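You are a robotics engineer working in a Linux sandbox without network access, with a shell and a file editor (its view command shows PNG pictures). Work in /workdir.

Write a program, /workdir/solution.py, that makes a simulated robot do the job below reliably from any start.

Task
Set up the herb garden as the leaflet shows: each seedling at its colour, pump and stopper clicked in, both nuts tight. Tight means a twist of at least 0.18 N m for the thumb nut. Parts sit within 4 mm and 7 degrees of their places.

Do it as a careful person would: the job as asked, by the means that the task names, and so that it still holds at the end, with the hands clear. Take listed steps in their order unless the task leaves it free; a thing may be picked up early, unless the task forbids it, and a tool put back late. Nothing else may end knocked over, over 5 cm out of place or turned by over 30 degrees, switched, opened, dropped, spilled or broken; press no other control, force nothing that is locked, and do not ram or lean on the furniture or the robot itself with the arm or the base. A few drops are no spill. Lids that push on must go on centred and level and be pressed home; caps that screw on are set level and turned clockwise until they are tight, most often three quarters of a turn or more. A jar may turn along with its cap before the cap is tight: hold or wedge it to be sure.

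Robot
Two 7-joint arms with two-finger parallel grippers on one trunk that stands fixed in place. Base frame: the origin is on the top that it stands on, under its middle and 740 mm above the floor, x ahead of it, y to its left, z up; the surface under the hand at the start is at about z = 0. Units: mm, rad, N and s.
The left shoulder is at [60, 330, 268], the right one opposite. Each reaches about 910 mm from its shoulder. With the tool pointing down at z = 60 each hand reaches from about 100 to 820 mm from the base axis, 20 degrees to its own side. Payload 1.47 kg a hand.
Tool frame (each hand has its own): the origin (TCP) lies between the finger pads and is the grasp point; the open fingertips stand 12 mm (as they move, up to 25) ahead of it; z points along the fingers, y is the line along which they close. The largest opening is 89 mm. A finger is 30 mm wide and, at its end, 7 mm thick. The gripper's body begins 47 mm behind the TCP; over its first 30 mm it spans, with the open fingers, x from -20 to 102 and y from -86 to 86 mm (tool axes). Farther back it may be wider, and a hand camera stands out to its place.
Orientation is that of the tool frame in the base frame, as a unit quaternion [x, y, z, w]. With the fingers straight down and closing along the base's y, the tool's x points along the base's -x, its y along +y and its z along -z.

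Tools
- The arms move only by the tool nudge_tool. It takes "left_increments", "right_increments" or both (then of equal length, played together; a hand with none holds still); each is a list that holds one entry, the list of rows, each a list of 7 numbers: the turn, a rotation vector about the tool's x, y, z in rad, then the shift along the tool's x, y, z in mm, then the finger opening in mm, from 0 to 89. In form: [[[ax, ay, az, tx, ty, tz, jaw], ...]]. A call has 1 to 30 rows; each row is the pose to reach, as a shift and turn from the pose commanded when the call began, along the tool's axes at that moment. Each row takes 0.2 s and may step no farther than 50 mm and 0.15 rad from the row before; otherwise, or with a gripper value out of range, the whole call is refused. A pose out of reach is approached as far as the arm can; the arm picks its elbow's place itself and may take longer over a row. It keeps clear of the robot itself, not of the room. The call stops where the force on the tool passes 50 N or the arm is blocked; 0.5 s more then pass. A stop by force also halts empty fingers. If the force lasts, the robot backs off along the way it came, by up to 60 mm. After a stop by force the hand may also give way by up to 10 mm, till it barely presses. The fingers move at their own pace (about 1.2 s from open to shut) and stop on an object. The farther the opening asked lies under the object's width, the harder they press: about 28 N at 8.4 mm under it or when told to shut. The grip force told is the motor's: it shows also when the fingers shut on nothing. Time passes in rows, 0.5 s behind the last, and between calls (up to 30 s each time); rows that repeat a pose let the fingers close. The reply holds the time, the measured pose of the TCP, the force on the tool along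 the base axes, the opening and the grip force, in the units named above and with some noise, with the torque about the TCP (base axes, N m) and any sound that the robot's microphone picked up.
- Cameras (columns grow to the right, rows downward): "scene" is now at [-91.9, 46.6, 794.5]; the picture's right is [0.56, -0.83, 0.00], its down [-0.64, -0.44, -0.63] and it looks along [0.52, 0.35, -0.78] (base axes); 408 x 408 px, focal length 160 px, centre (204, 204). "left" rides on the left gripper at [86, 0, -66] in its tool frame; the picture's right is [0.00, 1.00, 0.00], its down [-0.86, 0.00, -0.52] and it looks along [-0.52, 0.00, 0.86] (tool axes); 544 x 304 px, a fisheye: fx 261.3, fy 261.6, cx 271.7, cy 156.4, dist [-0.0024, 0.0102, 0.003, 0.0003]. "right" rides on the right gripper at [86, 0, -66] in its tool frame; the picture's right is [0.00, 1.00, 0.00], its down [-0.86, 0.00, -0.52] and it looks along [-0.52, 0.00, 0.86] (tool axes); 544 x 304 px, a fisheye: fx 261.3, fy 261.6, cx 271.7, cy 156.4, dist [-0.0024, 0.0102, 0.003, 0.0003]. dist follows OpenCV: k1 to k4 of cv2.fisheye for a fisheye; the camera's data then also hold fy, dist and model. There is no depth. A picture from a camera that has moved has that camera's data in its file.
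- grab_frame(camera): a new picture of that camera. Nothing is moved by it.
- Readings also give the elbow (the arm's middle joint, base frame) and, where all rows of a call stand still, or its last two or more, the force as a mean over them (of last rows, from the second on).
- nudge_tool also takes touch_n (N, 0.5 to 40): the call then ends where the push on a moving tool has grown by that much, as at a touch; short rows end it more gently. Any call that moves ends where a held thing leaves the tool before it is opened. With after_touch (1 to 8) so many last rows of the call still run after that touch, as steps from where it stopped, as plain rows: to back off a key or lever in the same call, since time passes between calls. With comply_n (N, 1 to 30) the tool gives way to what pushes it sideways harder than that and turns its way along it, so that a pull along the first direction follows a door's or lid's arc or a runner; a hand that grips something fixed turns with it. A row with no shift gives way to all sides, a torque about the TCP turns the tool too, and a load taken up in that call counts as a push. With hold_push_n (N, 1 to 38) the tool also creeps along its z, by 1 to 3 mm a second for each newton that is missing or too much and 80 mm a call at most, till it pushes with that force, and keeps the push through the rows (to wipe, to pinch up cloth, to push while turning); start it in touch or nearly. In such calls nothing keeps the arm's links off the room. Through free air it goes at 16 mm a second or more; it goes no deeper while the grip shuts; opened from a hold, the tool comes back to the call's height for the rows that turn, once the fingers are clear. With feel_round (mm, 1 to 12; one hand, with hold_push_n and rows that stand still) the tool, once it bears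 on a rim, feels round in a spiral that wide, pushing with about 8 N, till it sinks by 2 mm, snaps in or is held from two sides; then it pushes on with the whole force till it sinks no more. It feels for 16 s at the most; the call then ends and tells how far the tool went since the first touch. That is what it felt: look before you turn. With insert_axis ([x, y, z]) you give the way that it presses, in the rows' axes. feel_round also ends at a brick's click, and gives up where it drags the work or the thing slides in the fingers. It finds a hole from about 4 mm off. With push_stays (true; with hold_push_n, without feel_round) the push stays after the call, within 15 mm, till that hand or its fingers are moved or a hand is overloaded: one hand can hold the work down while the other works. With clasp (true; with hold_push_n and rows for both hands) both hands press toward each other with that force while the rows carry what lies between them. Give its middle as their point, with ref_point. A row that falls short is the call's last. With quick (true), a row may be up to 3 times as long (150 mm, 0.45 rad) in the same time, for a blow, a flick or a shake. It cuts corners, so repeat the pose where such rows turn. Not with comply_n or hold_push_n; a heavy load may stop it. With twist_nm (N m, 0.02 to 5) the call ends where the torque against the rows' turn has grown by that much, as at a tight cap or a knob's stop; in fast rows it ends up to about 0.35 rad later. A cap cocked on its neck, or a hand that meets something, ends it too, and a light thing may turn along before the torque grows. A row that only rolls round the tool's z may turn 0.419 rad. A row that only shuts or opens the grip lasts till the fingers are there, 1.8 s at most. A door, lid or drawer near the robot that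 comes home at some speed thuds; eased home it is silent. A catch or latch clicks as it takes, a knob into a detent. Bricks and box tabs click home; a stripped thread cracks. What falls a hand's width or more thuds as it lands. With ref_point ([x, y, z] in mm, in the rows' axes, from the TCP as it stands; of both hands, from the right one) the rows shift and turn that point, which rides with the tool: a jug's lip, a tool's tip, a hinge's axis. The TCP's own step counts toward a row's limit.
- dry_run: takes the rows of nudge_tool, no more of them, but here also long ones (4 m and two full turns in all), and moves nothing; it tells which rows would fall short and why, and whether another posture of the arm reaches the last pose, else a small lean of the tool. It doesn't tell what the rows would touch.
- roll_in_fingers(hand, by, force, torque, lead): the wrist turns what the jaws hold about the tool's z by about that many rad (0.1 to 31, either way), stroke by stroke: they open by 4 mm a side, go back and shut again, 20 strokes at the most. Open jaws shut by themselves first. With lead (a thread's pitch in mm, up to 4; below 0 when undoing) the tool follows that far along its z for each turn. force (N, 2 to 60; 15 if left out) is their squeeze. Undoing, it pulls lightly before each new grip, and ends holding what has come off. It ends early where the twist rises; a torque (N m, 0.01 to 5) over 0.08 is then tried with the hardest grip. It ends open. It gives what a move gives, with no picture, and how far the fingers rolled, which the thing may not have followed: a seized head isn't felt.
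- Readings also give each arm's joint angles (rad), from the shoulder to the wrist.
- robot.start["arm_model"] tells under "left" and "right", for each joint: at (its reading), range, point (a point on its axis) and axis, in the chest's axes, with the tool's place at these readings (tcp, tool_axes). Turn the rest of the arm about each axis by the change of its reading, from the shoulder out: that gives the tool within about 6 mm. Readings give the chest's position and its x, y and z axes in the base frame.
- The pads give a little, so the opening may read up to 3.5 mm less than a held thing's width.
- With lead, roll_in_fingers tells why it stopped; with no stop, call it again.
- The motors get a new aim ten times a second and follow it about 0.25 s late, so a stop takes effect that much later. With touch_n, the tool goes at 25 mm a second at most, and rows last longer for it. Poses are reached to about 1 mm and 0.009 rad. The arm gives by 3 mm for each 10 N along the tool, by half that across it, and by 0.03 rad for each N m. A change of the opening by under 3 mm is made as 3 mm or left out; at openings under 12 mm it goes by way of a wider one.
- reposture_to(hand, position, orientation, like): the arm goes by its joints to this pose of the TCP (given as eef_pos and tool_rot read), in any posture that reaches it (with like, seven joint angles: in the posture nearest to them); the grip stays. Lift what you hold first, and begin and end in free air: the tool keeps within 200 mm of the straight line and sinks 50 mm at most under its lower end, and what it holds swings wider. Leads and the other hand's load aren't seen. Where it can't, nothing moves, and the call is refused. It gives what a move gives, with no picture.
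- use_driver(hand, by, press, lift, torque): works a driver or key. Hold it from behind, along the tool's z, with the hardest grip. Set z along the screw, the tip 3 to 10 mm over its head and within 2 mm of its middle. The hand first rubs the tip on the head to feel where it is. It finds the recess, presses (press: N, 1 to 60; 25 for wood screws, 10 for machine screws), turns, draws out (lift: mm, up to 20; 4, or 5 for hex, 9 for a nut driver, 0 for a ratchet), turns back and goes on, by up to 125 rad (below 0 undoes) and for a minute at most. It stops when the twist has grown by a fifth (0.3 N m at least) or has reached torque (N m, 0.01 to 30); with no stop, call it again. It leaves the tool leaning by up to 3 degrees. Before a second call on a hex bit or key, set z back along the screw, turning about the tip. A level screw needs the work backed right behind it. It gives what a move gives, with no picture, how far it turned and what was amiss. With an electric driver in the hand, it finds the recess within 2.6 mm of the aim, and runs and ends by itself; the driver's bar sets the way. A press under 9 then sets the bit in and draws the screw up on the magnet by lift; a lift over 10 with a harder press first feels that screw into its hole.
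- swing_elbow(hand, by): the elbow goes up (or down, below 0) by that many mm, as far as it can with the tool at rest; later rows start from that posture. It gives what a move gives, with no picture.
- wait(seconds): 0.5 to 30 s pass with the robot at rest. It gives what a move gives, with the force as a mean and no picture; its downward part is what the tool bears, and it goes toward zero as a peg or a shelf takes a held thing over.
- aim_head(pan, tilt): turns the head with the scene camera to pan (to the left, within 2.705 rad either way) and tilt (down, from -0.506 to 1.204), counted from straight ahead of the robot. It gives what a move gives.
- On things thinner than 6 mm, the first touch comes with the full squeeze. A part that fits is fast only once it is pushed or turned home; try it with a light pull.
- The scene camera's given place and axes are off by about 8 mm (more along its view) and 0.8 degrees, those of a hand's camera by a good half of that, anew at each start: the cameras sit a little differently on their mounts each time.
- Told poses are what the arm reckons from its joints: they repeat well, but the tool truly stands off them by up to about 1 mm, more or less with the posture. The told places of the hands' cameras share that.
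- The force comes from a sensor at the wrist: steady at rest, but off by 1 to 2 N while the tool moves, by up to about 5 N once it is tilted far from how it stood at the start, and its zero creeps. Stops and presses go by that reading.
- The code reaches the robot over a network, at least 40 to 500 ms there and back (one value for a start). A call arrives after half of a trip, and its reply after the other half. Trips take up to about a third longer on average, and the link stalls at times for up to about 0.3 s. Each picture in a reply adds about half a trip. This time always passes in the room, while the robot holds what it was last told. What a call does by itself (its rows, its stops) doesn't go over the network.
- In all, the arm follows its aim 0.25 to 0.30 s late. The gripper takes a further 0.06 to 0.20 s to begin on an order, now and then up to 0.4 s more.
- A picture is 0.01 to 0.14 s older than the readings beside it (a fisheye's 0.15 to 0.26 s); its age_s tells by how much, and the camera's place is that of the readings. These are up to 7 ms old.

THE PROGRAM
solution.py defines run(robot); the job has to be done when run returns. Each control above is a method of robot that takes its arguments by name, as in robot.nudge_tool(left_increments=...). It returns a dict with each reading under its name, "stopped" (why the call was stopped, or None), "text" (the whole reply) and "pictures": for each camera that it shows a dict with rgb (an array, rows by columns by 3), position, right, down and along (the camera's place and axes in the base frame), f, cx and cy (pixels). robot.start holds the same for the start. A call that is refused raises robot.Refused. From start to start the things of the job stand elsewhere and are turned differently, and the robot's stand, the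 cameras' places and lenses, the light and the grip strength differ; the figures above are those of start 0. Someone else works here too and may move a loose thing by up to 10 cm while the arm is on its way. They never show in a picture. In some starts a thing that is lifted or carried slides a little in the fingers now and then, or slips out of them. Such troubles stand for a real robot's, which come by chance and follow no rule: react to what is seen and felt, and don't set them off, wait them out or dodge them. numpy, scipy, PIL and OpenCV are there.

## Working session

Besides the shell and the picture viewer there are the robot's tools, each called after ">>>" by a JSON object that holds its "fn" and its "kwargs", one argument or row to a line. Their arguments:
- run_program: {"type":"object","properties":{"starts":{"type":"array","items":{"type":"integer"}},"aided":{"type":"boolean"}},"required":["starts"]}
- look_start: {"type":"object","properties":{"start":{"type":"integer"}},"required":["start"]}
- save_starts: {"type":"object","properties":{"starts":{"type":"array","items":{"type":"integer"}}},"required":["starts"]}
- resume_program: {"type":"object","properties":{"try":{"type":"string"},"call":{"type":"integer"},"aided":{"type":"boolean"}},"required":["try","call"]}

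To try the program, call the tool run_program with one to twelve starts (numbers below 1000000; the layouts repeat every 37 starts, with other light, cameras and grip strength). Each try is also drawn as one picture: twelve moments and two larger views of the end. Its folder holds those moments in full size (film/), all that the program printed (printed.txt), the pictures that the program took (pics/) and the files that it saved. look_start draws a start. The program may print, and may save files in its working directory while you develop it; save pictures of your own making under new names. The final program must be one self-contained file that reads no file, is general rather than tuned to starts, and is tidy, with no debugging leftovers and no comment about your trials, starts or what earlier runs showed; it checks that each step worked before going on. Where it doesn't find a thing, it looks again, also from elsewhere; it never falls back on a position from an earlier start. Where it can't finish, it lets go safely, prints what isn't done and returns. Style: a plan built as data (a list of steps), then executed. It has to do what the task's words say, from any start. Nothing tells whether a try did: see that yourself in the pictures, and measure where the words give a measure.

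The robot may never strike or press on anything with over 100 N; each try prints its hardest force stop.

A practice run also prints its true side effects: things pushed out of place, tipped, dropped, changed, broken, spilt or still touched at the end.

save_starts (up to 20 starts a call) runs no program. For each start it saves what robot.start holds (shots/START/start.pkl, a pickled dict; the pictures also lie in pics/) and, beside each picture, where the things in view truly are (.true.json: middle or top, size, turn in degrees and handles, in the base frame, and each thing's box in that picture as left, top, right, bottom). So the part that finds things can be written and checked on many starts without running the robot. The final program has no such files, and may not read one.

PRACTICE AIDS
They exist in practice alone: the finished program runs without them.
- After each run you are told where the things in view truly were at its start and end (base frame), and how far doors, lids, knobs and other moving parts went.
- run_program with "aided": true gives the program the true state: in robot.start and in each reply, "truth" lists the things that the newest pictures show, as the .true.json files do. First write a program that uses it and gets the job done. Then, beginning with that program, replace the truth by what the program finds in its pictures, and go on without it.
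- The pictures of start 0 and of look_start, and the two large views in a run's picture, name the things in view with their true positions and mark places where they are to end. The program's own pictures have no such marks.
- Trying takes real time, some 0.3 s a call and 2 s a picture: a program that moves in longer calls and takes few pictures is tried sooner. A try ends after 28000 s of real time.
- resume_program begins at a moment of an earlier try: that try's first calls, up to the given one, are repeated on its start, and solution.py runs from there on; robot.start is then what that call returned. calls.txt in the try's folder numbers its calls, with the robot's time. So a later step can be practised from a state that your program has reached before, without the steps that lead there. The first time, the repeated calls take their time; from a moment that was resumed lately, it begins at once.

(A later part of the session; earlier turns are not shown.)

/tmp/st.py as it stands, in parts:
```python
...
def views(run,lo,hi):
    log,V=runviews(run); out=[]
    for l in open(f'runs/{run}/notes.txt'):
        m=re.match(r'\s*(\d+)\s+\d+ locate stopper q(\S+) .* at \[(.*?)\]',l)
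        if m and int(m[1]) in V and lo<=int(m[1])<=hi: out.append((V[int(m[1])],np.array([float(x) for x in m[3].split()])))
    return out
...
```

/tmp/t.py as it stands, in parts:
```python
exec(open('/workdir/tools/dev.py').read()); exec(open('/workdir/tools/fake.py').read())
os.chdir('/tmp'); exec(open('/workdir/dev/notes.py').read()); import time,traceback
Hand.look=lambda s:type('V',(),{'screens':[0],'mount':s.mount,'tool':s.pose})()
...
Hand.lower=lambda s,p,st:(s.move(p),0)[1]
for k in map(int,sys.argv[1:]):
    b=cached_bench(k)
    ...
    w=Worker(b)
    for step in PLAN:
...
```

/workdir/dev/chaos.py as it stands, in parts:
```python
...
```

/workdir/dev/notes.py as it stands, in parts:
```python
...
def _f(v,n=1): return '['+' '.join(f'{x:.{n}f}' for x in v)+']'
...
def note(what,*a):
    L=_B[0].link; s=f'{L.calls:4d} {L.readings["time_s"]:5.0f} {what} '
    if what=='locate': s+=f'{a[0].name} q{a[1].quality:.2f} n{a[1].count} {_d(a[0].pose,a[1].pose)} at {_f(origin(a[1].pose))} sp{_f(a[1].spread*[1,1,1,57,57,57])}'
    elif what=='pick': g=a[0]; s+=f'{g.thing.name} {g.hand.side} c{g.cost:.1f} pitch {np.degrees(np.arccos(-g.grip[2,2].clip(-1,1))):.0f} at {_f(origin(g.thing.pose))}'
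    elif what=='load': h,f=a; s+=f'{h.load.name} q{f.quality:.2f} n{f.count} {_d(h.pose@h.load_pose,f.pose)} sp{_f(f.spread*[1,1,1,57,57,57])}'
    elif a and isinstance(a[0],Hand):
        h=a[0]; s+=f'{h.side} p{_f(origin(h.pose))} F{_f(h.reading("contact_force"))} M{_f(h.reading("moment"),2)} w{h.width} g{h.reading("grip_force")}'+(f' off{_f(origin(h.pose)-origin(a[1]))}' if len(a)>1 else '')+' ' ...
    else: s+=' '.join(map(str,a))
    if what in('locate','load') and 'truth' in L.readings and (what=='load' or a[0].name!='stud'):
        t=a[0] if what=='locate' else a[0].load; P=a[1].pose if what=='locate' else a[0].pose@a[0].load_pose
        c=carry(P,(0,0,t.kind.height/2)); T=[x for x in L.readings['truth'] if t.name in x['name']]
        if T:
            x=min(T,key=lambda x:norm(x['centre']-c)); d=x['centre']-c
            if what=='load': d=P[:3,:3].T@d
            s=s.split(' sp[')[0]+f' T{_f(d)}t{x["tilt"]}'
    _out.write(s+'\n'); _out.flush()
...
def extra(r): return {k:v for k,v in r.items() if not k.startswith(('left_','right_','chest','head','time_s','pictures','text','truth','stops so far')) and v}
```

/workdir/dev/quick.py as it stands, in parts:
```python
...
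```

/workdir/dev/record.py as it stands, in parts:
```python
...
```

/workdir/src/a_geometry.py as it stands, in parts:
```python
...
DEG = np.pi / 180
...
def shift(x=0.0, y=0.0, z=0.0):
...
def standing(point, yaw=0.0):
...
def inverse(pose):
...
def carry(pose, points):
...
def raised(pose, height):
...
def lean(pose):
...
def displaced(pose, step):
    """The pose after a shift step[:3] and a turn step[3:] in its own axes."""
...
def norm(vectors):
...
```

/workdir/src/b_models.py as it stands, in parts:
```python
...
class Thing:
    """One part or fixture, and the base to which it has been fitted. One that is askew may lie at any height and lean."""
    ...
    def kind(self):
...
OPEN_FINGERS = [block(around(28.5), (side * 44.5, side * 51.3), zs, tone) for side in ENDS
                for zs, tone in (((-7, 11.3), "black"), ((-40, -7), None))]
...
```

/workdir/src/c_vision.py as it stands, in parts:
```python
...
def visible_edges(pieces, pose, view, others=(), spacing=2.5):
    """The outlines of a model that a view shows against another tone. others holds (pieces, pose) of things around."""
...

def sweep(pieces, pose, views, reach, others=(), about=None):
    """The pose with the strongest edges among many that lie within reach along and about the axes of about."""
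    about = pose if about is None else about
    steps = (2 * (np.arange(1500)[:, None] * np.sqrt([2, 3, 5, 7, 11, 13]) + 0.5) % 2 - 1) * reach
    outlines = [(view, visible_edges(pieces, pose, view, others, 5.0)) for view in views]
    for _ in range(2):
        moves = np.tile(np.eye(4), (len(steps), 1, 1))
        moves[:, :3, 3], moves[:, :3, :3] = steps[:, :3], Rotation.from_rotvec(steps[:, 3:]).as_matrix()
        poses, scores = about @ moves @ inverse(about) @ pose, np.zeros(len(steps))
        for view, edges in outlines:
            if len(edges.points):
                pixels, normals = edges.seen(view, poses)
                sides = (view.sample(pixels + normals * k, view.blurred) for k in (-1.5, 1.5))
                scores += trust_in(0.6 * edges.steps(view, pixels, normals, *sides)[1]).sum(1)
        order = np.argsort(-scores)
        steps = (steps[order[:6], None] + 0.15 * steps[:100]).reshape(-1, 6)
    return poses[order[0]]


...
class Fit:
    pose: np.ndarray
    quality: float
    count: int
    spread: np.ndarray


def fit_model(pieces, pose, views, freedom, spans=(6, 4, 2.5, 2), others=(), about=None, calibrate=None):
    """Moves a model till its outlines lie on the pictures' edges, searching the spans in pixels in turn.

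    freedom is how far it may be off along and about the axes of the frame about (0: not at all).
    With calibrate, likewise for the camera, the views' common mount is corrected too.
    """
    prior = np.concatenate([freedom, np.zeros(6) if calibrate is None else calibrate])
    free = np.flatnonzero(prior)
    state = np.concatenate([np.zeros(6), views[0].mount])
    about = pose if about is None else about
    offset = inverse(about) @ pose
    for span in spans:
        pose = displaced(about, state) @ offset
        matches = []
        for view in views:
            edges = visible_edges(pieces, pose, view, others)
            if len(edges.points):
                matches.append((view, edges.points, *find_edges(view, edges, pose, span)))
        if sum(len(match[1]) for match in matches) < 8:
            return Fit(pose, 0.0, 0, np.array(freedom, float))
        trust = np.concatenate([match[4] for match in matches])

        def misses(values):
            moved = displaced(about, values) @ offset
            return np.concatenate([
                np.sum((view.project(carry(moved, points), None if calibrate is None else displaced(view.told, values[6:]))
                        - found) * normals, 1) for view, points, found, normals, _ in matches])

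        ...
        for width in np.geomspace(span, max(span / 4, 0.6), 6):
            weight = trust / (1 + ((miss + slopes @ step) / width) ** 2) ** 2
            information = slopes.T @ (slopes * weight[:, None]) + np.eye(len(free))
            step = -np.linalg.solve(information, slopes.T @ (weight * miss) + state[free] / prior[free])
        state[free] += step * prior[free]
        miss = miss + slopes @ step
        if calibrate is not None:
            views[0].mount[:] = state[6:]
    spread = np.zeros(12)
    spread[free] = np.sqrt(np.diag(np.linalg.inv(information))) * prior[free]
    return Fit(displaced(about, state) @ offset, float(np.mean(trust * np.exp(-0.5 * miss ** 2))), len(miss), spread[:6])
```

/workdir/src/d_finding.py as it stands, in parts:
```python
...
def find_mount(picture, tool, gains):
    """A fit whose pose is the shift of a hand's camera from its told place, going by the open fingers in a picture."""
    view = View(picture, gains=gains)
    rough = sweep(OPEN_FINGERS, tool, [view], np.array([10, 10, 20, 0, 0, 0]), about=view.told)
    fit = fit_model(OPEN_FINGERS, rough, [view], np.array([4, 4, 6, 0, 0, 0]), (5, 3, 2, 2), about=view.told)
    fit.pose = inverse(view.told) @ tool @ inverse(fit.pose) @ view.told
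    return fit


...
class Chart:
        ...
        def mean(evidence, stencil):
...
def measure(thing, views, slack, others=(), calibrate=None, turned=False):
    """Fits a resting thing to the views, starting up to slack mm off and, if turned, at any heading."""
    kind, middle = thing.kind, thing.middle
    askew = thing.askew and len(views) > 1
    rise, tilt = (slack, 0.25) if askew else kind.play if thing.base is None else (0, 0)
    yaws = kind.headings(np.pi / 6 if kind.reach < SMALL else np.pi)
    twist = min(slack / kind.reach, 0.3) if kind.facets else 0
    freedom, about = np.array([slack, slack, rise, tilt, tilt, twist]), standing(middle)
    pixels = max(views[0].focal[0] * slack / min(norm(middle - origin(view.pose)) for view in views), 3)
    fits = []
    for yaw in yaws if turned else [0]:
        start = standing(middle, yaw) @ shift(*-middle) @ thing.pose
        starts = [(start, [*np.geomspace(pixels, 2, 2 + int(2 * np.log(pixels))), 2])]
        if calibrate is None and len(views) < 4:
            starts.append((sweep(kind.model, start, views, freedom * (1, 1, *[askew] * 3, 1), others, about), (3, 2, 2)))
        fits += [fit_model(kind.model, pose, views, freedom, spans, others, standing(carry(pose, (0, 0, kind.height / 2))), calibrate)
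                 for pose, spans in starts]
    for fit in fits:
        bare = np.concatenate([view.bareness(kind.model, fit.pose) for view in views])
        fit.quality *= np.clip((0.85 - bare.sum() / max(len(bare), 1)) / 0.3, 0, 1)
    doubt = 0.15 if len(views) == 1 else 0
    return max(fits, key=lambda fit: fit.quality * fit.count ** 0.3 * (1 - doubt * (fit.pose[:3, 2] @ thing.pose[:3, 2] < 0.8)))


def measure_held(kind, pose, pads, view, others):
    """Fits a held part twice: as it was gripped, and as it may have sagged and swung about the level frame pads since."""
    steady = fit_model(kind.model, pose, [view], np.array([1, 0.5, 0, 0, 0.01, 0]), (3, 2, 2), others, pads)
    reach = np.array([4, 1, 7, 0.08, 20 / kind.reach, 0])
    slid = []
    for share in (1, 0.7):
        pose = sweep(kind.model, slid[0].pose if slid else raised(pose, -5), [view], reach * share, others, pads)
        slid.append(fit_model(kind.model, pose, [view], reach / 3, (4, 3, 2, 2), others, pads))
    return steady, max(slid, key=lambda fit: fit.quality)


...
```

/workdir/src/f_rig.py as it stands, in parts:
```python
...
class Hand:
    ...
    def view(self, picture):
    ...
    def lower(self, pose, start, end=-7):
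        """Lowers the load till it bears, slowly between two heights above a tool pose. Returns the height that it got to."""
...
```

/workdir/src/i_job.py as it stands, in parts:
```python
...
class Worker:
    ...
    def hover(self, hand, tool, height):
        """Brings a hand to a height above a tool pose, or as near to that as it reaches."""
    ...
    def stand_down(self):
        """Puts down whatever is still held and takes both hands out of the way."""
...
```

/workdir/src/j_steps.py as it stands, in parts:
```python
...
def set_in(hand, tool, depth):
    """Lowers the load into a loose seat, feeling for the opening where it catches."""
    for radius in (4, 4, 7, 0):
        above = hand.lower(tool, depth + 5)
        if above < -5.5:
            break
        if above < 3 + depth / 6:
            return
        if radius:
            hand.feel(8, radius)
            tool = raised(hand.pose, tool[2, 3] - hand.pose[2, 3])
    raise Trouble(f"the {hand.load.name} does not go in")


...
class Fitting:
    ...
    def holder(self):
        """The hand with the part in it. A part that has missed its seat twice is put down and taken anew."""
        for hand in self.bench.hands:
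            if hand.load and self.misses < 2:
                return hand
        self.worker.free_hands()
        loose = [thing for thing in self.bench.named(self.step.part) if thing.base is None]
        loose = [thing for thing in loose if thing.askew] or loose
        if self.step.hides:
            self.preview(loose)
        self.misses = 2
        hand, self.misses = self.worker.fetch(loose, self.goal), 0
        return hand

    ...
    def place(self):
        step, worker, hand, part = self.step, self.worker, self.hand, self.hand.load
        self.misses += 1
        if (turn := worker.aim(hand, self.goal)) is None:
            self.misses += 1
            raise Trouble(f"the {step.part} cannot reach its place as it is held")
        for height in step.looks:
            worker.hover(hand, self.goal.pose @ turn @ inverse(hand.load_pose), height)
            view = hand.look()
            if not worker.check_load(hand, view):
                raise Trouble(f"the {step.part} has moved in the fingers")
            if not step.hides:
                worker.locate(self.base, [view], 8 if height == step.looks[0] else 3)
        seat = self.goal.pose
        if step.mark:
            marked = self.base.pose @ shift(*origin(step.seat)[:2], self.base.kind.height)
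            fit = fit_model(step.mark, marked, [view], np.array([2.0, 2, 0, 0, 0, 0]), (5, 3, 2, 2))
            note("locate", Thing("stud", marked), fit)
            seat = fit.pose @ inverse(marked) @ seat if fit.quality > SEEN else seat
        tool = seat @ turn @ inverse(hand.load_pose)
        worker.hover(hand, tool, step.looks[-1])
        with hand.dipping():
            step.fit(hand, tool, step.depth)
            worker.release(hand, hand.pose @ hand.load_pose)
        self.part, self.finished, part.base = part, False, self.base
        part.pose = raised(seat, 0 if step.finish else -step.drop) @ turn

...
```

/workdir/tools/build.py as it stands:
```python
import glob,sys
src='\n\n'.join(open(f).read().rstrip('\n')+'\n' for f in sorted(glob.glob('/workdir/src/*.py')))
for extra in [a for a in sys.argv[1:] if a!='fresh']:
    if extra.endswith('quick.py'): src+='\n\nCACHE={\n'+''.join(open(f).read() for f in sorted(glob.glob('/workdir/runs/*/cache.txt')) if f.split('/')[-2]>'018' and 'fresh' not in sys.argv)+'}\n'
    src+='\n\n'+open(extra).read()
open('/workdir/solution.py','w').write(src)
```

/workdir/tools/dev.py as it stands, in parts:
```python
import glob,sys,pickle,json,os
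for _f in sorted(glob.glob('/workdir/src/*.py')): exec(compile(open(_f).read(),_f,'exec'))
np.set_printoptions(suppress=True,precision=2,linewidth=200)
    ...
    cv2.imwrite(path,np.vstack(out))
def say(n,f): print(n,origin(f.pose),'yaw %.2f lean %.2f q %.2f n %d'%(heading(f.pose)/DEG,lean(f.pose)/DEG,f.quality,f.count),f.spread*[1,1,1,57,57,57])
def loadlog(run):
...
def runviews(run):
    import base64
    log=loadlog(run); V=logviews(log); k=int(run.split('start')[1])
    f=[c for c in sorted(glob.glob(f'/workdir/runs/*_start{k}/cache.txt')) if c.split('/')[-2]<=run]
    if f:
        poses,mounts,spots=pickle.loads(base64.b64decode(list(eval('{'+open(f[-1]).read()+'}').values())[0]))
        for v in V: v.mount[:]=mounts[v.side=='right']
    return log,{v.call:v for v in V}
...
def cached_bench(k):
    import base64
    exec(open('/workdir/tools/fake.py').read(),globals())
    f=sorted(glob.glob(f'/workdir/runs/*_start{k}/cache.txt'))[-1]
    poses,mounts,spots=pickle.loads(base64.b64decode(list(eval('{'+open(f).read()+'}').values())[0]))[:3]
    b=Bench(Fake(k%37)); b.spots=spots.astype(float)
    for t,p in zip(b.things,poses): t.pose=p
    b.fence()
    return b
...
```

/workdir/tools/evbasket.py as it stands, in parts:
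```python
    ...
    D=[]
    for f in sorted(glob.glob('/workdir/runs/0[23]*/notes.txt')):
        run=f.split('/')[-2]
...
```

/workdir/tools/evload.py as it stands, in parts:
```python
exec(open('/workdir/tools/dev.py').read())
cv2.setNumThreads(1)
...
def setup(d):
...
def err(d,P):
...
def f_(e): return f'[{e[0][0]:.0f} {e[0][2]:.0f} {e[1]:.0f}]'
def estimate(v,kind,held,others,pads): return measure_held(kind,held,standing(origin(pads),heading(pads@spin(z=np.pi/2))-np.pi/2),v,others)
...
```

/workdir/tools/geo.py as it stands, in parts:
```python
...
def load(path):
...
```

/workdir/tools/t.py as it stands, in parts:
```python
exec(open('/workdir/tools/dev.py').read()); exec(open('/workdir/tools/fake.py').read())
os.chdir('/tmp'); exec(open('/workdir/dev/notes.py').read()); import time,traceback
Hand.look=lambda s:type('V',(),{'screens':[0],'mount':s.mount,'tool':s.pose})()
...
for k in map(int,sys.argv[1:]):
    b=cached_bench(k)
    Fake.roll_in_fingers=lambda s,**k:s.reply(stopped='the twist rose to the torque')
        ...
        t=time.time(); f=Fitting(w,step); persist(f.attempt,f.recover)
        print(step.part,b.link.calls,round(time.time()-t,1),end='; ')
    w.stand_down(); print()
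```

```bash
cd /workdir; cp -r src /tmp/src_before; python3 - <<'E'
import sys; sys.path.insert(0,'/workdir/tools'); from sub import sub
sub('c_vision.py','''def sweep(pieces, pose, views, reach, others=(), about=None):
    """The pose with the strongest edges among many that lie within reach along and about the axes of about."""
    about = pose if about is None else about
    steps = (2 * (np.arange(1500)[:, None] * np.sqrt([2, 3, 5, 7, 11, 13]) + 0.5) % 2 - 1) * reach
    outlines = [(view, visible_edges(pieces, pose, view, others, 5.0)) for view in views]
    for _ in range(2):
''','''def sweep(pieces, pose, views, reach, others, about, start=0.0):
    """The step from a pose that gives the strongest edges, among many within reach of start along and about the axes of about."""
    scatter = (2 * (np.arange(1500)[:, None] * np.sqrt([2, 3, 5, 7, 11, 13]) + 0.5) % 2 - 1) * reach
    steps = start + scatter
    outlines = [(view, visible_edges(pieces, displaced(about, steps[0]) @ inverse(about) @ pose, view, others, 5.0)) for view in views]
    for _ in range(2):
''')
sub('c_vision.py','''        order = np.argsort(-scores)
        steps = (steps[order[:6], None] + 0.15 * steps[:100]).reshape(-1, 6)
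    return poses[order[0]]
''','''        best = steps[np.argsort(-scores)[:6]]
        steps = (best[:, None] + 0.15 * scatter[:100]).reshape(-1, 6)
    return best[0]
''')
sub('c_vision.py','''    count: int
    spread: np.ndarray
''','''    count: int
    step: np.ndarray
''')
sub('c_vision.py','''others=(), about=None, calibrate=None):''','''others=(), about=None, calibrate=None, start=(0,) * 6):''')
sub('c_vision.py','''    freedom is how far it may be off along and about the axes of the frame about (0: not at all).
''','''    freedom is how far it may be off along and about the axes of the frame about (0: not at all).
    It begins at the step start from its pose, and goes back from there in what the pictures leave open.
''')
sub('c_vision.py','''np.concatenate([np.zeros(6), views[0].mount])''','''np.concatenate([start, views[0].mount])''')
sub('c_vision.py','''0.0, 0, np.array(freedom, float))''','''0.0, 0, state[:6])''')
sub('c_vision.py','''    spread = np.zeros(12)
    spread[free] = np.sqrt(np.diag(np.linalg.inv(information))) * prior[free]
''','')
sub('c_vision.py','len(miss), spread[:6])','len(miss), state[:6])')
sub('d_finding.py','''    rough = sweep(OPEN_FINGERS, tool, [view], np.array([10, 10, 20, 0, 0, 0]), about=view.told)
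    fit = fit_model(OPEN_FINGERS, rough, [view], np.array([4, 4, 6, 0, 0, 0]), (5, 3, 2, 2), about=view.told)
''','''    reach = np.array([10, 10, 20, 0, 0, 0])
    rough = sweep(OPEN_FINGERS, tool, [view], reach, (), view.told)
    fit = fit_model(OPEN_FINGERS, tool, [view], reach, (5, 3, 2, 2), about=view.told, start=rough)
''')
sub('d_finding.py','''kind.play if thing.base is None else (0, 0)
''','''np.multiply(kind.play, (thing.base is None) * (1 if len(views) > 1 else 0.1))
''')
sub('d_finding.py','''        start = standing(middle, yaw) @ shift(*-middle) @ thing.pose
        starts = [(start, [*np.geomspace(pixels, 2, 2 + int(2 * np.log(pixels))), 2])]
        if calibrate is None and len(views) < 4:
            starts.append((sweep(kind.model, start, views, freedom * (1, 1, *[askew] * 3, 1), others, about), (3, 2, 2)))
        fits += [fit_model(kind.model, pose, views, freedom, spans, others, standing(carry(pose, (0, 0, kind.height / 2))), calibrate)
                 for pose, spans in starts]
''','''        pose = standing(middle, yaw) @ shift(*-middle) @ thing.pose
        starts = [(np.zeros(6), [*np.geomspace(pixels, 2, 2 + int(2 * np.log(pixels))), 2])]
        if calibrate is None and len(views) < 4:
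            starts.append((sweep(kind.model, pose, views, freedom * (1, 1, *[askew] * 3, 1), others, about), (3, 2, 2)))
        fits += [fit_model(kind.model, pose, views, freedom, spans, others, about, calibrate, start) for start, spans in starts]
''')
sub('d_finding.py','''        pose = sweep(kind.model, slid[0].pose if slid else raised(pose, -5), [view], reach * share, others, pads)
        slid.append(fit_model(kind.model, pose, [view], reach / 3, (4, 3, 2, 2), others, pads))
''','''        start = sweep(kind.model, pose, [view], reach * share, others, pads, slid[0].step if slid else (0, 0, -5, 0, 0, 0))
        slid.append(fit_model(kind.model, pose, [view], reach / 3, (4, 3, 2, 2), others, pads, start=start))
''')
sub('j_steps.py','''    for radius in (4, 4, 7, 0):
        above = hand.lower(tool, depth + 5)
        if above < -5.5:
            break
        if above < 3 + depth / 6:
            return
''','''    for felt, radius in enumerate((4, 4, 7, 0)):
        above = hand.lower(tool, depth + 5)
        if above < -5.5:
            break
        if above < max(3 + depth / 6, 0.4 * depth * (felt > 1)):
            return
''')
sub('j_steps.py','''        worker.hover(hand, tool, step.looks[-1])
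        with hand''','''        worker.hover(hand, tool, step.looks[-1])
        self.misses += step.hides
        with hand''')
sub('j_steps.py','''A part that has missed its seat twice is put down and taken anew."""''','''A part that has missed its seat twice, or a hidden seat once, is put down and taken anew."""''')
s=open('/workdir/dev/notes.py').read().replace(" sp{_f(a[1].spread*[1,1,1,57,57,57])}","").replace(" sp{_f(f.spread*[1,1,1,57,57,57])}",""); open('/workdir/dev/notes.py','w').write(s)
E
sed -i 's/,f.spread\*\[1,1,1,57,57,57\])/)/' tools/dev.py; cat tools/evload.py
cat > tools/evlamp.py <<'E'
import sys,glob
SRC=sys.argv[1]
exec(open('/workdir/tools/dev.py').read().replace('/workdir/src/',SRC+'/')); import re,base64
if not os.path.exists('/tmp/lamp.pk'):
    D=[]
    for f in sorted(glob.glob('/workdir/runs/0[23]*/notes.txt')):
        run=f.split('/')[-2]; k=int(run.split('start')[1])
        if run<'029': continue
        L=open(f).read().split('\n'); c=[x for x in sorted(glob.glob(f'/workdir/runs/*_start{k}/cache.txt')) if x.split('/')[-2]<=run]
        if not c: continue
        poses=pickle.loads(base64.b64decode(list(eval('{'+open(c[-1]).read()+'}').values())[0]))[0]; V=None
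        for name,P in zip(('lamp','deck'),poses):
            i=[j for j,l in enumerate(L) if f'pick {name}' in l]
            if not i: continue
            calls=[int(l.split()[0]) for l in L[i[0]+1:i[0]+12] if f'locate {name}' in l][:2]
            if V is None: log,V=runviews(run)
            if len(calls)<2 or any(c not in V for c in calls): continue
            T=[t for t in V[calls[1]].readings['truth'] if name in t['name'] and 'post' not in t['name'] and 'rest' not in t['name']]
            vs=[copy.copy(V[c]) for c in calls]
            for v in vs: v.readings=None
            if T and norm(T[0]['centre']-Thing(name,P).middle)<12: D.append((run,name,P,vs,T[0]))
    pickle.dump(D,open('/tmp/lamp.pk','wb'))
for nm in('lamp','deck'):
  E=[]
  for run,name,P,vs,T in pickle.load(open('/tmp/lamp.pk','rb')):
    if name!=nm: continue
    t=Thing(name,P); e0=(*(P[:3,:3].T@(T['centre']-t.middle)),lean(P)/DEG-T['tilt'])
    for v,s in zip(vs,(14,4)): f=measure(t,[v],s,turned=s>10); t.pose=f.pose
    E.append((*e0,*(P[:3,:3].T@(T['centre']-t.middle)),lean(t.pose)/DEG-T['tilt'],f.quality))
  E=np.array(E); print(nm,len(E),'rms',np.sqrt((E**2).mean(0)),'max',np.abs(E).max(0),E[:,-1].min())
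E
timeout 280 python3 tools/evlamp.py /tmp/src_before; timeout 280 python3 tools/evlamp.py /workdir/src
```

```text
exec(open('/workdir/tools/dev.py').read())
cv2.setNumThreads(1)
D=pickle.load(open('/workdir/surveys/loads.pk','rb'))
def setup(d):
    pic={**d['pic'],'rgb':cv2.imdecode(d['pic']['rgb'],1)}; v=View(pic,d['tool'],d['width'],d['mount'],d['gains']); kind=KINDS[d['n']]
    held=d['tool']@d['lp']; v.screens.append((kind.model,held))
    return v,kind,held,[(KINDS[k].model,P) for k,P in d['others']],d['tool']@shift(z=finger_tips(d['width'])-PAD_BACK)
def err(d,P):
    k=KINDS[d['n']]; e=P[:3,:3].T@(d['truth']['centre']-carry(P,(0,0,k.height/2))); return e,lean(P)/DEG-d['truth']['tilt']
def f_(e): return f'[{e[0][0]:.0f} {e[0][2]:.0f} {e[1]:.0f}]'
def estimate(v,kind,held,others,pads): return measure_held(kind,held,standing(origin(pads),heading(pads@spin(z=np.pi/2))-np.pi/2),v,others)
if __name__=='__main__' and len(sys.argv)>1:
  for d in D[int(sys.argv[1])::2]:
    a=setup(d); s,l=estimate(*a); e0,e1=err(d,a[2]),err(d,l.pose)
    print(d['n'],d['run'],d['i'],f'steady {s.quality:.2f} n{s.count} {f_(e0)} slid {l.quality:.2f} n{l.count} {f_(e1)}','MOVED'*bool(abs(e0[0]).max()>3 or abs(e0[1])>2.5),flush=True)
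lamp 16 rms [0.66 0.85 2.07 0.65 2.85 0.9  2.35 3.67 0.79] max [1.58 2.08 3.35 1.57 9.94 1.66 4.44 7.21 0.87] 0.7289865899343543
deck 17 rms [0.98 0.76 0.6  0.42 1.08 0.65 0.67 0.27 0.72] max [2.23 1.5  0.92 0.91 2.08 1.78 1.36 0.46 0.76] 0.653010047831034
lamp 16 rms [0.66 0.85 2.07 0.65 1.21 0.83 2.34 0.61 0.8 ] max [1.58 2.08 3.35 1.57 2.02 1.45 3.92 1.27 0.88] 0.7256053457262648
deck 17 rms [0.98 0.76 0.6  0.42 1.08 0.65 0.63 0.25 0.72] max [2.23 1.5  0.92 0.91 2.1  1.79 1.35 0.49 0.76] 0.6528043645637305
```

```bash
cd /workdir; export OMP_NUM_THREADS=1 OPENBLAS_NUM_THREADS=1; cat > /tmp/el.py <<'E'
import sys
SRC=sys.argv.pop(1)
exec(open('/workdir/tools/evload.py').read().replace("exec(open('/workdir/tools/dev.py').read())","exec(open('/workdir/tools/dev.py').read().replace('/workdir/src/',SRC+'/'))"))
for d in D:
    if d['n'] not in('lamp','deck'): continue
    a=setup(d); s,l=estimate(*a); take=l.count>30 and l.quality>max(s.quality+(0.1 if l.count>300 else .25),.4); e0=err(d,a[2]); e=err(d,l.pose) if take else e0
    print(d['n'],d['run'][:3],d['run'][9:],f'{f_(e0)} {s.quality:.2f} {l.quality:.2f} {"T" if take else " "} {f_(e)}',flush=True)
E
(timeout 500 python3 /tmp/el.py /tmp/src_before > /tmp/o0 2>&1 & timeout 500 python3 /tmp/el.py /workdir/src > /tmp/o1 2>&1; wait); paste /tmp/o0 <(cut -d' ' -f7- /tmp/o1) | grep T; wc -l /tmp/o0
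```

```text
deck 021 3 [-2 -8 -6] 0.18 0.71 T [-1 -0 1]	0.18 0.71 T [-1 -0 1]
deck 022 6 [1 -3 -3] 0.62 0.77 T [1 1 1]	0.62 0.76 T [1 1 1]
deck 022 7 [-0 1 4] 0.17 0.59 T [-1 -0 0]	0.17 0.59 T [-1 -0 1]
deck 024 13 [0 1 4] 0.21 0.78 T [-2 -0 0]	0.21 0.78 T [-1 -0 0]
deck 026 10 [1 -10 -6] 0.18 0.65 T [-1 -1 1]	0.18 0.64 T [-1 -1 0]
deck 026 10 [0 -9 -4] 0.22 0.72 T [-1 -1 1]	0.22 0.70 T [-1 -0 0]
deck 026 10 [1 -7 -2] 0.28 0.79 T [0 0 1]	0.28 0.78 T [0 1 0]
lamp 026 10 [-3 1 -7] 0.50 0.77 T [-4 -1 -4]	0.50 0.70   [-3 1 -7]
28 /tmp/o0
```

```bash
cd /workdir; export OMP_NUM_THREADS=1 OPENBLAS_NUM_THREADS=1; python3 - <<'E'
s=open('/workdir/tools/t.py').read()
s=s.replace("""        print(step.part,b.link.calls,round(time.time()-t,1),end='; ')
    w.stand_down(); print()""","""    w.stand_down(); print(k,'calls',b.link.calls,b.link.readings['time_s'],'cpu',round(time.time()-t0),flush=True)""").replace("    b=cached_bench(k)","    b=cached_bench(k); t0=time.time()")
open('/workdir/tools/t.py','w').write(s)
E
(timeout 570 python3 tools/t.py 0 13 9 17 4 34 6 33 35 > /tmp/o0 2>&1 & timeout 570 python3 tools/t.py 8 1 2 3 5 7 10 11 12 > /tmp/o1 2>&1; wait); cat /tmp/o0 /tmp/o1
```

```text
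0 calls 3 667.0 cpu 28
13 calls 3 693.0 cpu 53
9 calls 10 839.6 cpu 41
17 calls 4 716.4 cpu 64
4 calls 3 696.8 cpu 30
34 calls 4 682.8 cpu 42
6 calls 9 696.8 cpu 40
33 calls 9 747.2 cpu 42
35 calls 3 683.8 cpu 29
8 calls 8 911.4 cpu 65
1 calls 10 892.6 cpu 84
2 calls 10 899.6 cpu 37
3 calls 8 981.4 cpu 45
5 calls 9 906.4 cpu 40
7 calls 8 841.0 cpu 81
10 calls 10 862.6 cpu 33
11 calls 8 863.4 cpu 43
12 calls 8 871.8 cpu 36
```

```bash
cd /workdir; cat > tools/final.py <<'E'
import glob,re,ast
src='\n\n'.join(open(f).read().rstrip('\n')+'\n' for f in sorted(glob.glob('/workdir/src/*.py')))
src=''.join(l for l in src.splitlines(True) if not re.match(r'\s*note\(',l))
assert 'note(' not in src and 'extra(' not in src
ast.parse(src); open('/workdir/solution.py','w').write(src); print(len(src.splitlines()),'lines, longest',max(map(len,src.splitlines())))
E
python3 tools/final.py; python3 -m pyflakes solution.py 2>&1 | head; grep -n -B2 -A1 "note(" src/*.py | grep -A1 -B2 "note(" | grep -v "^--" | cut -c1-170 | head -100; python3 tools/build.py dev/notes.py dev/quick.py dev/chaos.py dev/record.py fresh
```

```text
2273 lines, longest 138
python3.13: No module named pyflakes
src/f_rig.py-121-            self.settle(raised(pose, min(start, self.pose[2, 3] - pose[2, 3])))
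src/f_rig.py-122-            self.move(raised(pose, end), step=1.5, touch_n=4)
src/f_rig.py:123:        note("lowered", self, pose)
src/f_rig.py-124-        return self.pose[2, 3] - pose[2, 3]
src/f_rig.py-128-        down = (self.pose[:3, :3].T @ -UP).tolist()
src/f_rig.py-129-        reply = self.nudge([self.pose] * 2, hold_push_n=force, feel_round=radius, insert_axis=down)
src/f_rig.py:130:        note("felt", self, self.pose, extra(reply))
src/f_rig.py-131-        return bool(reply["stopped"])
src/f_rig.py-140-            stopped = self.nudge([shift(*step) @ self.pose] * 3)["stopped"]
src/f_rig.py-141-            aim = origin(self.pose) if stopped else aim + step
src/f_rig.py:142:            note("press", self, raised(self.pose, floor + 7 - self.pose[2, 3]), self.link.clicked)
src/f_rig.py-143-        self.move(shift(*origin(self.pose) - aim) @ self.pose, step=4)
src/f_rig.py:144:        note("eased", self)
src/f_rig.py-145-
src/f_rig.py-149-        for _ in range(12):
src/f_rig.py-150-            reply = self.link.call("roll_in_fingers", hand=self.side, by=15, force=20, torque=torque, lead=1.0)
src/f_rig.py:151:            note("rolled", self, self.pose, extra(reply))
src/f_rig.py-152-            rolled += reply.get("fingers rolled", 0.0)
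src/g_bench.py-215-        guesses = [thing] + [Thing(thing.name, place @ kind.rest) for kind in ATTITUDES[thing.name] if spilt and kind is not thing.kind]
src/g_bench.py-216-        fit = max((measure(guess, views, slack, others, turned=spilt) for guess in guesses), key=lambda fit: fit.quality)
src/g_bench.py:217:        note("locate", thing, fit)
src/g_bench.py-218-        if fit.quality > CLEARLY_SEEN:
src/i_job.py-34-    def locate(self, thing, views, slack, turned=False):
src/i_job.py-35-        fit = measure(thing, views, slack, self.bench.scenery(thing.middle, thing), turned=turned)
src/i_job.py:36:        note("locate", thing, fit)
src/i_job.py-37-        if fit.quality < (SEEN / 2 if norm(origin(fit.pose) - origin(thing.pose)) < 1.5 else SEEN):
src/i_job.py-45-                fit = measure(other, [view], 8, self.bench.scenery(other.middle, other))
src/i_job.py-46-                if fit.quality > 0.5 and fit.count > 30:
src/i_job.py:47:                    note("locate", other, fit)
src/i_job.py-48-                    other.pose = fit.pose
src/i_job.py-93-            return False
src/i_job.py-94-        hand, tool, push = shove
src/i_job.py:95:        note("shove", hand, tool, thing.name, push)
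src/i_job.py-96-        hand.grip(SHUT)
src/i_job.py-110-            raise Trouble("no hand can take the part to its place")
src/i_job.py-111-        hand, thing, kind = grasp.hand, grasp.thing, grasp.thing.kind
src/i_job.py:112:        note("pick", grasp)
src/i_job.py-113-        hand.grip(kind.width + APPROACH_GAP)
src/i_job.py-137-            hand.descend(grasp.tool)
src/i_job.py-138-            hand.grip(kind.width - kind.squeeze)
src/i_job.py:139:            note("gripped", hand, grasp.tool)
src/i_job.py-140-            if not hand.holds(kind):
src/i_job.py-157-        pads = standing(carry(tool, (0, 0, finger_tips(hand.width) - PAD_BACK)), heading(tool @ spin(z=np.pi / 2)) - np.pi / 2)
src/i_job.py-158-        steady, slid = measure_held(thing.kind, tool @ hand.load_pose, pads, view, self.bench.scenery(origin(tool)))
src/i_job.py:159:        note("load", hand, steady)
src/i_job.py:160:        note("load", hand, slid)
src/i_job.py-161-        if slid.count > 30 and slid.quality > max(steady.quality + (0.1 if slid.count > 300 else 0.25), CLEARLY_SEEN):
src/j_steps.py-36-    if hand.move(tucked(-4, -4, 1.5, 1), step=3, touch_n=4):
src/j_steps.py-37-        raise Trouble("the deck does not go in")
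src/j_steps.py:38:    note("dipped", hand, tucked(-4, -4, 1.5, 1))
src/j_steps.py-39-    hand.move(tucked(3, 2.5, 1.5, 1), step=2)
src/j_steps.py:40:    note("slid", hand, tucked(3, 2.5, 1.5, 1))
src/j_steps.py-41-    hand.follow([tucked(2.5, 2, 1.5, slant) for slant in (0.8, 0.6, 0.4, 0.2, 0)] + [tucked(2, 1.5, 0, 0)])
src/j_steps.py:42:    note("levelled", hand, tucked(2, 1.5, 0, 0))
src/j_steps.py-43-    if hand.force[2] > hanging + 6:
src/j_steps.py-59-    """Holds the load well inside its opening, from where it settles by itself."""
src/j_steps.py-60-    if hand.move(raised(tool, depth + 5), step=5, touch_n=5) or hand.move(tool, step=4, touch_n=4):
src/j_steps.py:61:        note("touched", hand, tool)
src/j_steps.py-62-        if hand.pose[2, 3] > tool[2, 3] + 6:
src/j_steps.py-174-            marked = self.base.pose @ shift(*origin(step.seat)[:2], self.base.kind.height)
src/j_steps.py-175-            fit = fit_model(step.mark, marked, [view], np.array([2.0, 2, 0, 0, 0, 0]), (5, 3, 2, 2))
src/j_steps.py:176:            note("locate", Thing("stud", marked), fit)
src/j_steps.py-177-            seat = fit.pose @ inverse(marked) @ seat if fit.quality > SEEN else seat
src/j_steps.py-196-            others = bench.scenery(part.middle, part)
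src/j_steps.py-197-            seated = measure(part, views, 3, others)
src/j_steps.py:198:            note("locate", part, seated)
src/j_steps.py-199-            if seated.quality > 0.45 and norm(origin(seated.pose) - origin(part.pose)) < 3.5:
src/j_steps.py-200-                return
src/j_steps.py-201-        astray = measure(Thing(part.name, part.pose, askew=True), views, 15, others)
src/j_steps.py:202:        note("locate", part, astray)
src/j_steps.py-203-        gap = norm(carry(astray.pose, part.kind.corners).mean(0) - carry(part.pose, part.kind.corners).mean(0))
src/j_steps.py-243-        except Trouble as error:
src/j_steps.py-244-            trouble = error
src/j_steps.py:245:            note("TROUBLE", trouble)
src/j_steps.py-246-            print(f"Trying again: {trouble}")
src/j_steps.py-254-        persist(bench.explore)
src/j_steps.py-255-        while to_do:
src/j_steps.py:256:            note("STEP", to_do[0].part)
src/j_steps.py-257-            fitting = Fitting(worker, to_do[0])
```

```bash
cd /workdir; ls; wc -l src/*.py dev/*.py; cat tools/final.py; cat dev/chaos.py
```

```text
__pycache__
dev
old_caches
pics
runs
shots
solution.py
src
start0
surveys
tools
   187 src/a_geometry.py
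   270 src/b_models.py
   279 src/c_vision.py
   224 src/d_finding.py
   114 src/e_arms.py
   288 src/f_rig.py
   254 src/g_bench.py
   186 src/h_grasps.py
   212 src/i_job.py
   263 src/j_steps.py
     1 dev/arm3.py
     7 dev/back.py
    40 dev/base0.py
    16 dev/chaos.py
    25 dev/drops.py
    52 dev/exp1.py
    31 dev/exp2.py
    15 dev/exp3.py
     8 dev/exp4.py
    11 dev/exp5.py
    33 dev/exp6.py
     8 dev/exp7.py
    17 dev/exp8.py
    17 dev/exp9.py
    83 dev/kin0.py
    24 dev/notes.py
    13 dev/quick.py
    26 dev/record.py
  2704 total
import glob,re,ast
src='\n\n'.join(open(f).read().rstrip('\n')+'\n' for f in sorted(glob.glob('/workdir/src/*.py')))
src=''.join(l for l in src.splitlines(True) if not re.match(r'\s*note\(',l))
assert 'note(' not in src and 'extra(' not in src
ast.parse(src); open('/workdir/solution.py','w').write(src); print(len(src.splitlines()),'lines, longest',max(map(len,src.splitlines())))
import zlib
_rng=[None]; _left={}
_reposture=Hand.reposture
def _rep(self,pose,posture):
    _reposture(self,pose,posture)
    L=self.link
    if _rng[0] is None:
        _rng[0]=np.random.default_rng(zlib.crc32(str(L.robot.start['right_eef_pos']).encode())+SEED)
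        _left.update({n:1 for n in _rng[0].choice(VICTIMS,DROPS,replace=False)})
    if self.load and _left.get(self.load.name) and _rng[0].random()<0.6:
        _left[self.load.name]-=1; o=self.opening
        self.opening=self.width+12; self.nudge([self.pose]*3); self.opening=o; self.nudge([self.pose]*8)
        note('CHAOS',self.load.name,origin(self.pose)); print('chaos',self.load.name,origin(self.pose).round())
        raise Trouble('the held thing left the tool')
Hand.reposture=_rep
VICTIMS=['pump','stopper','basket','basil','sage','post','nut']; DROPS=3; SEED=0
```

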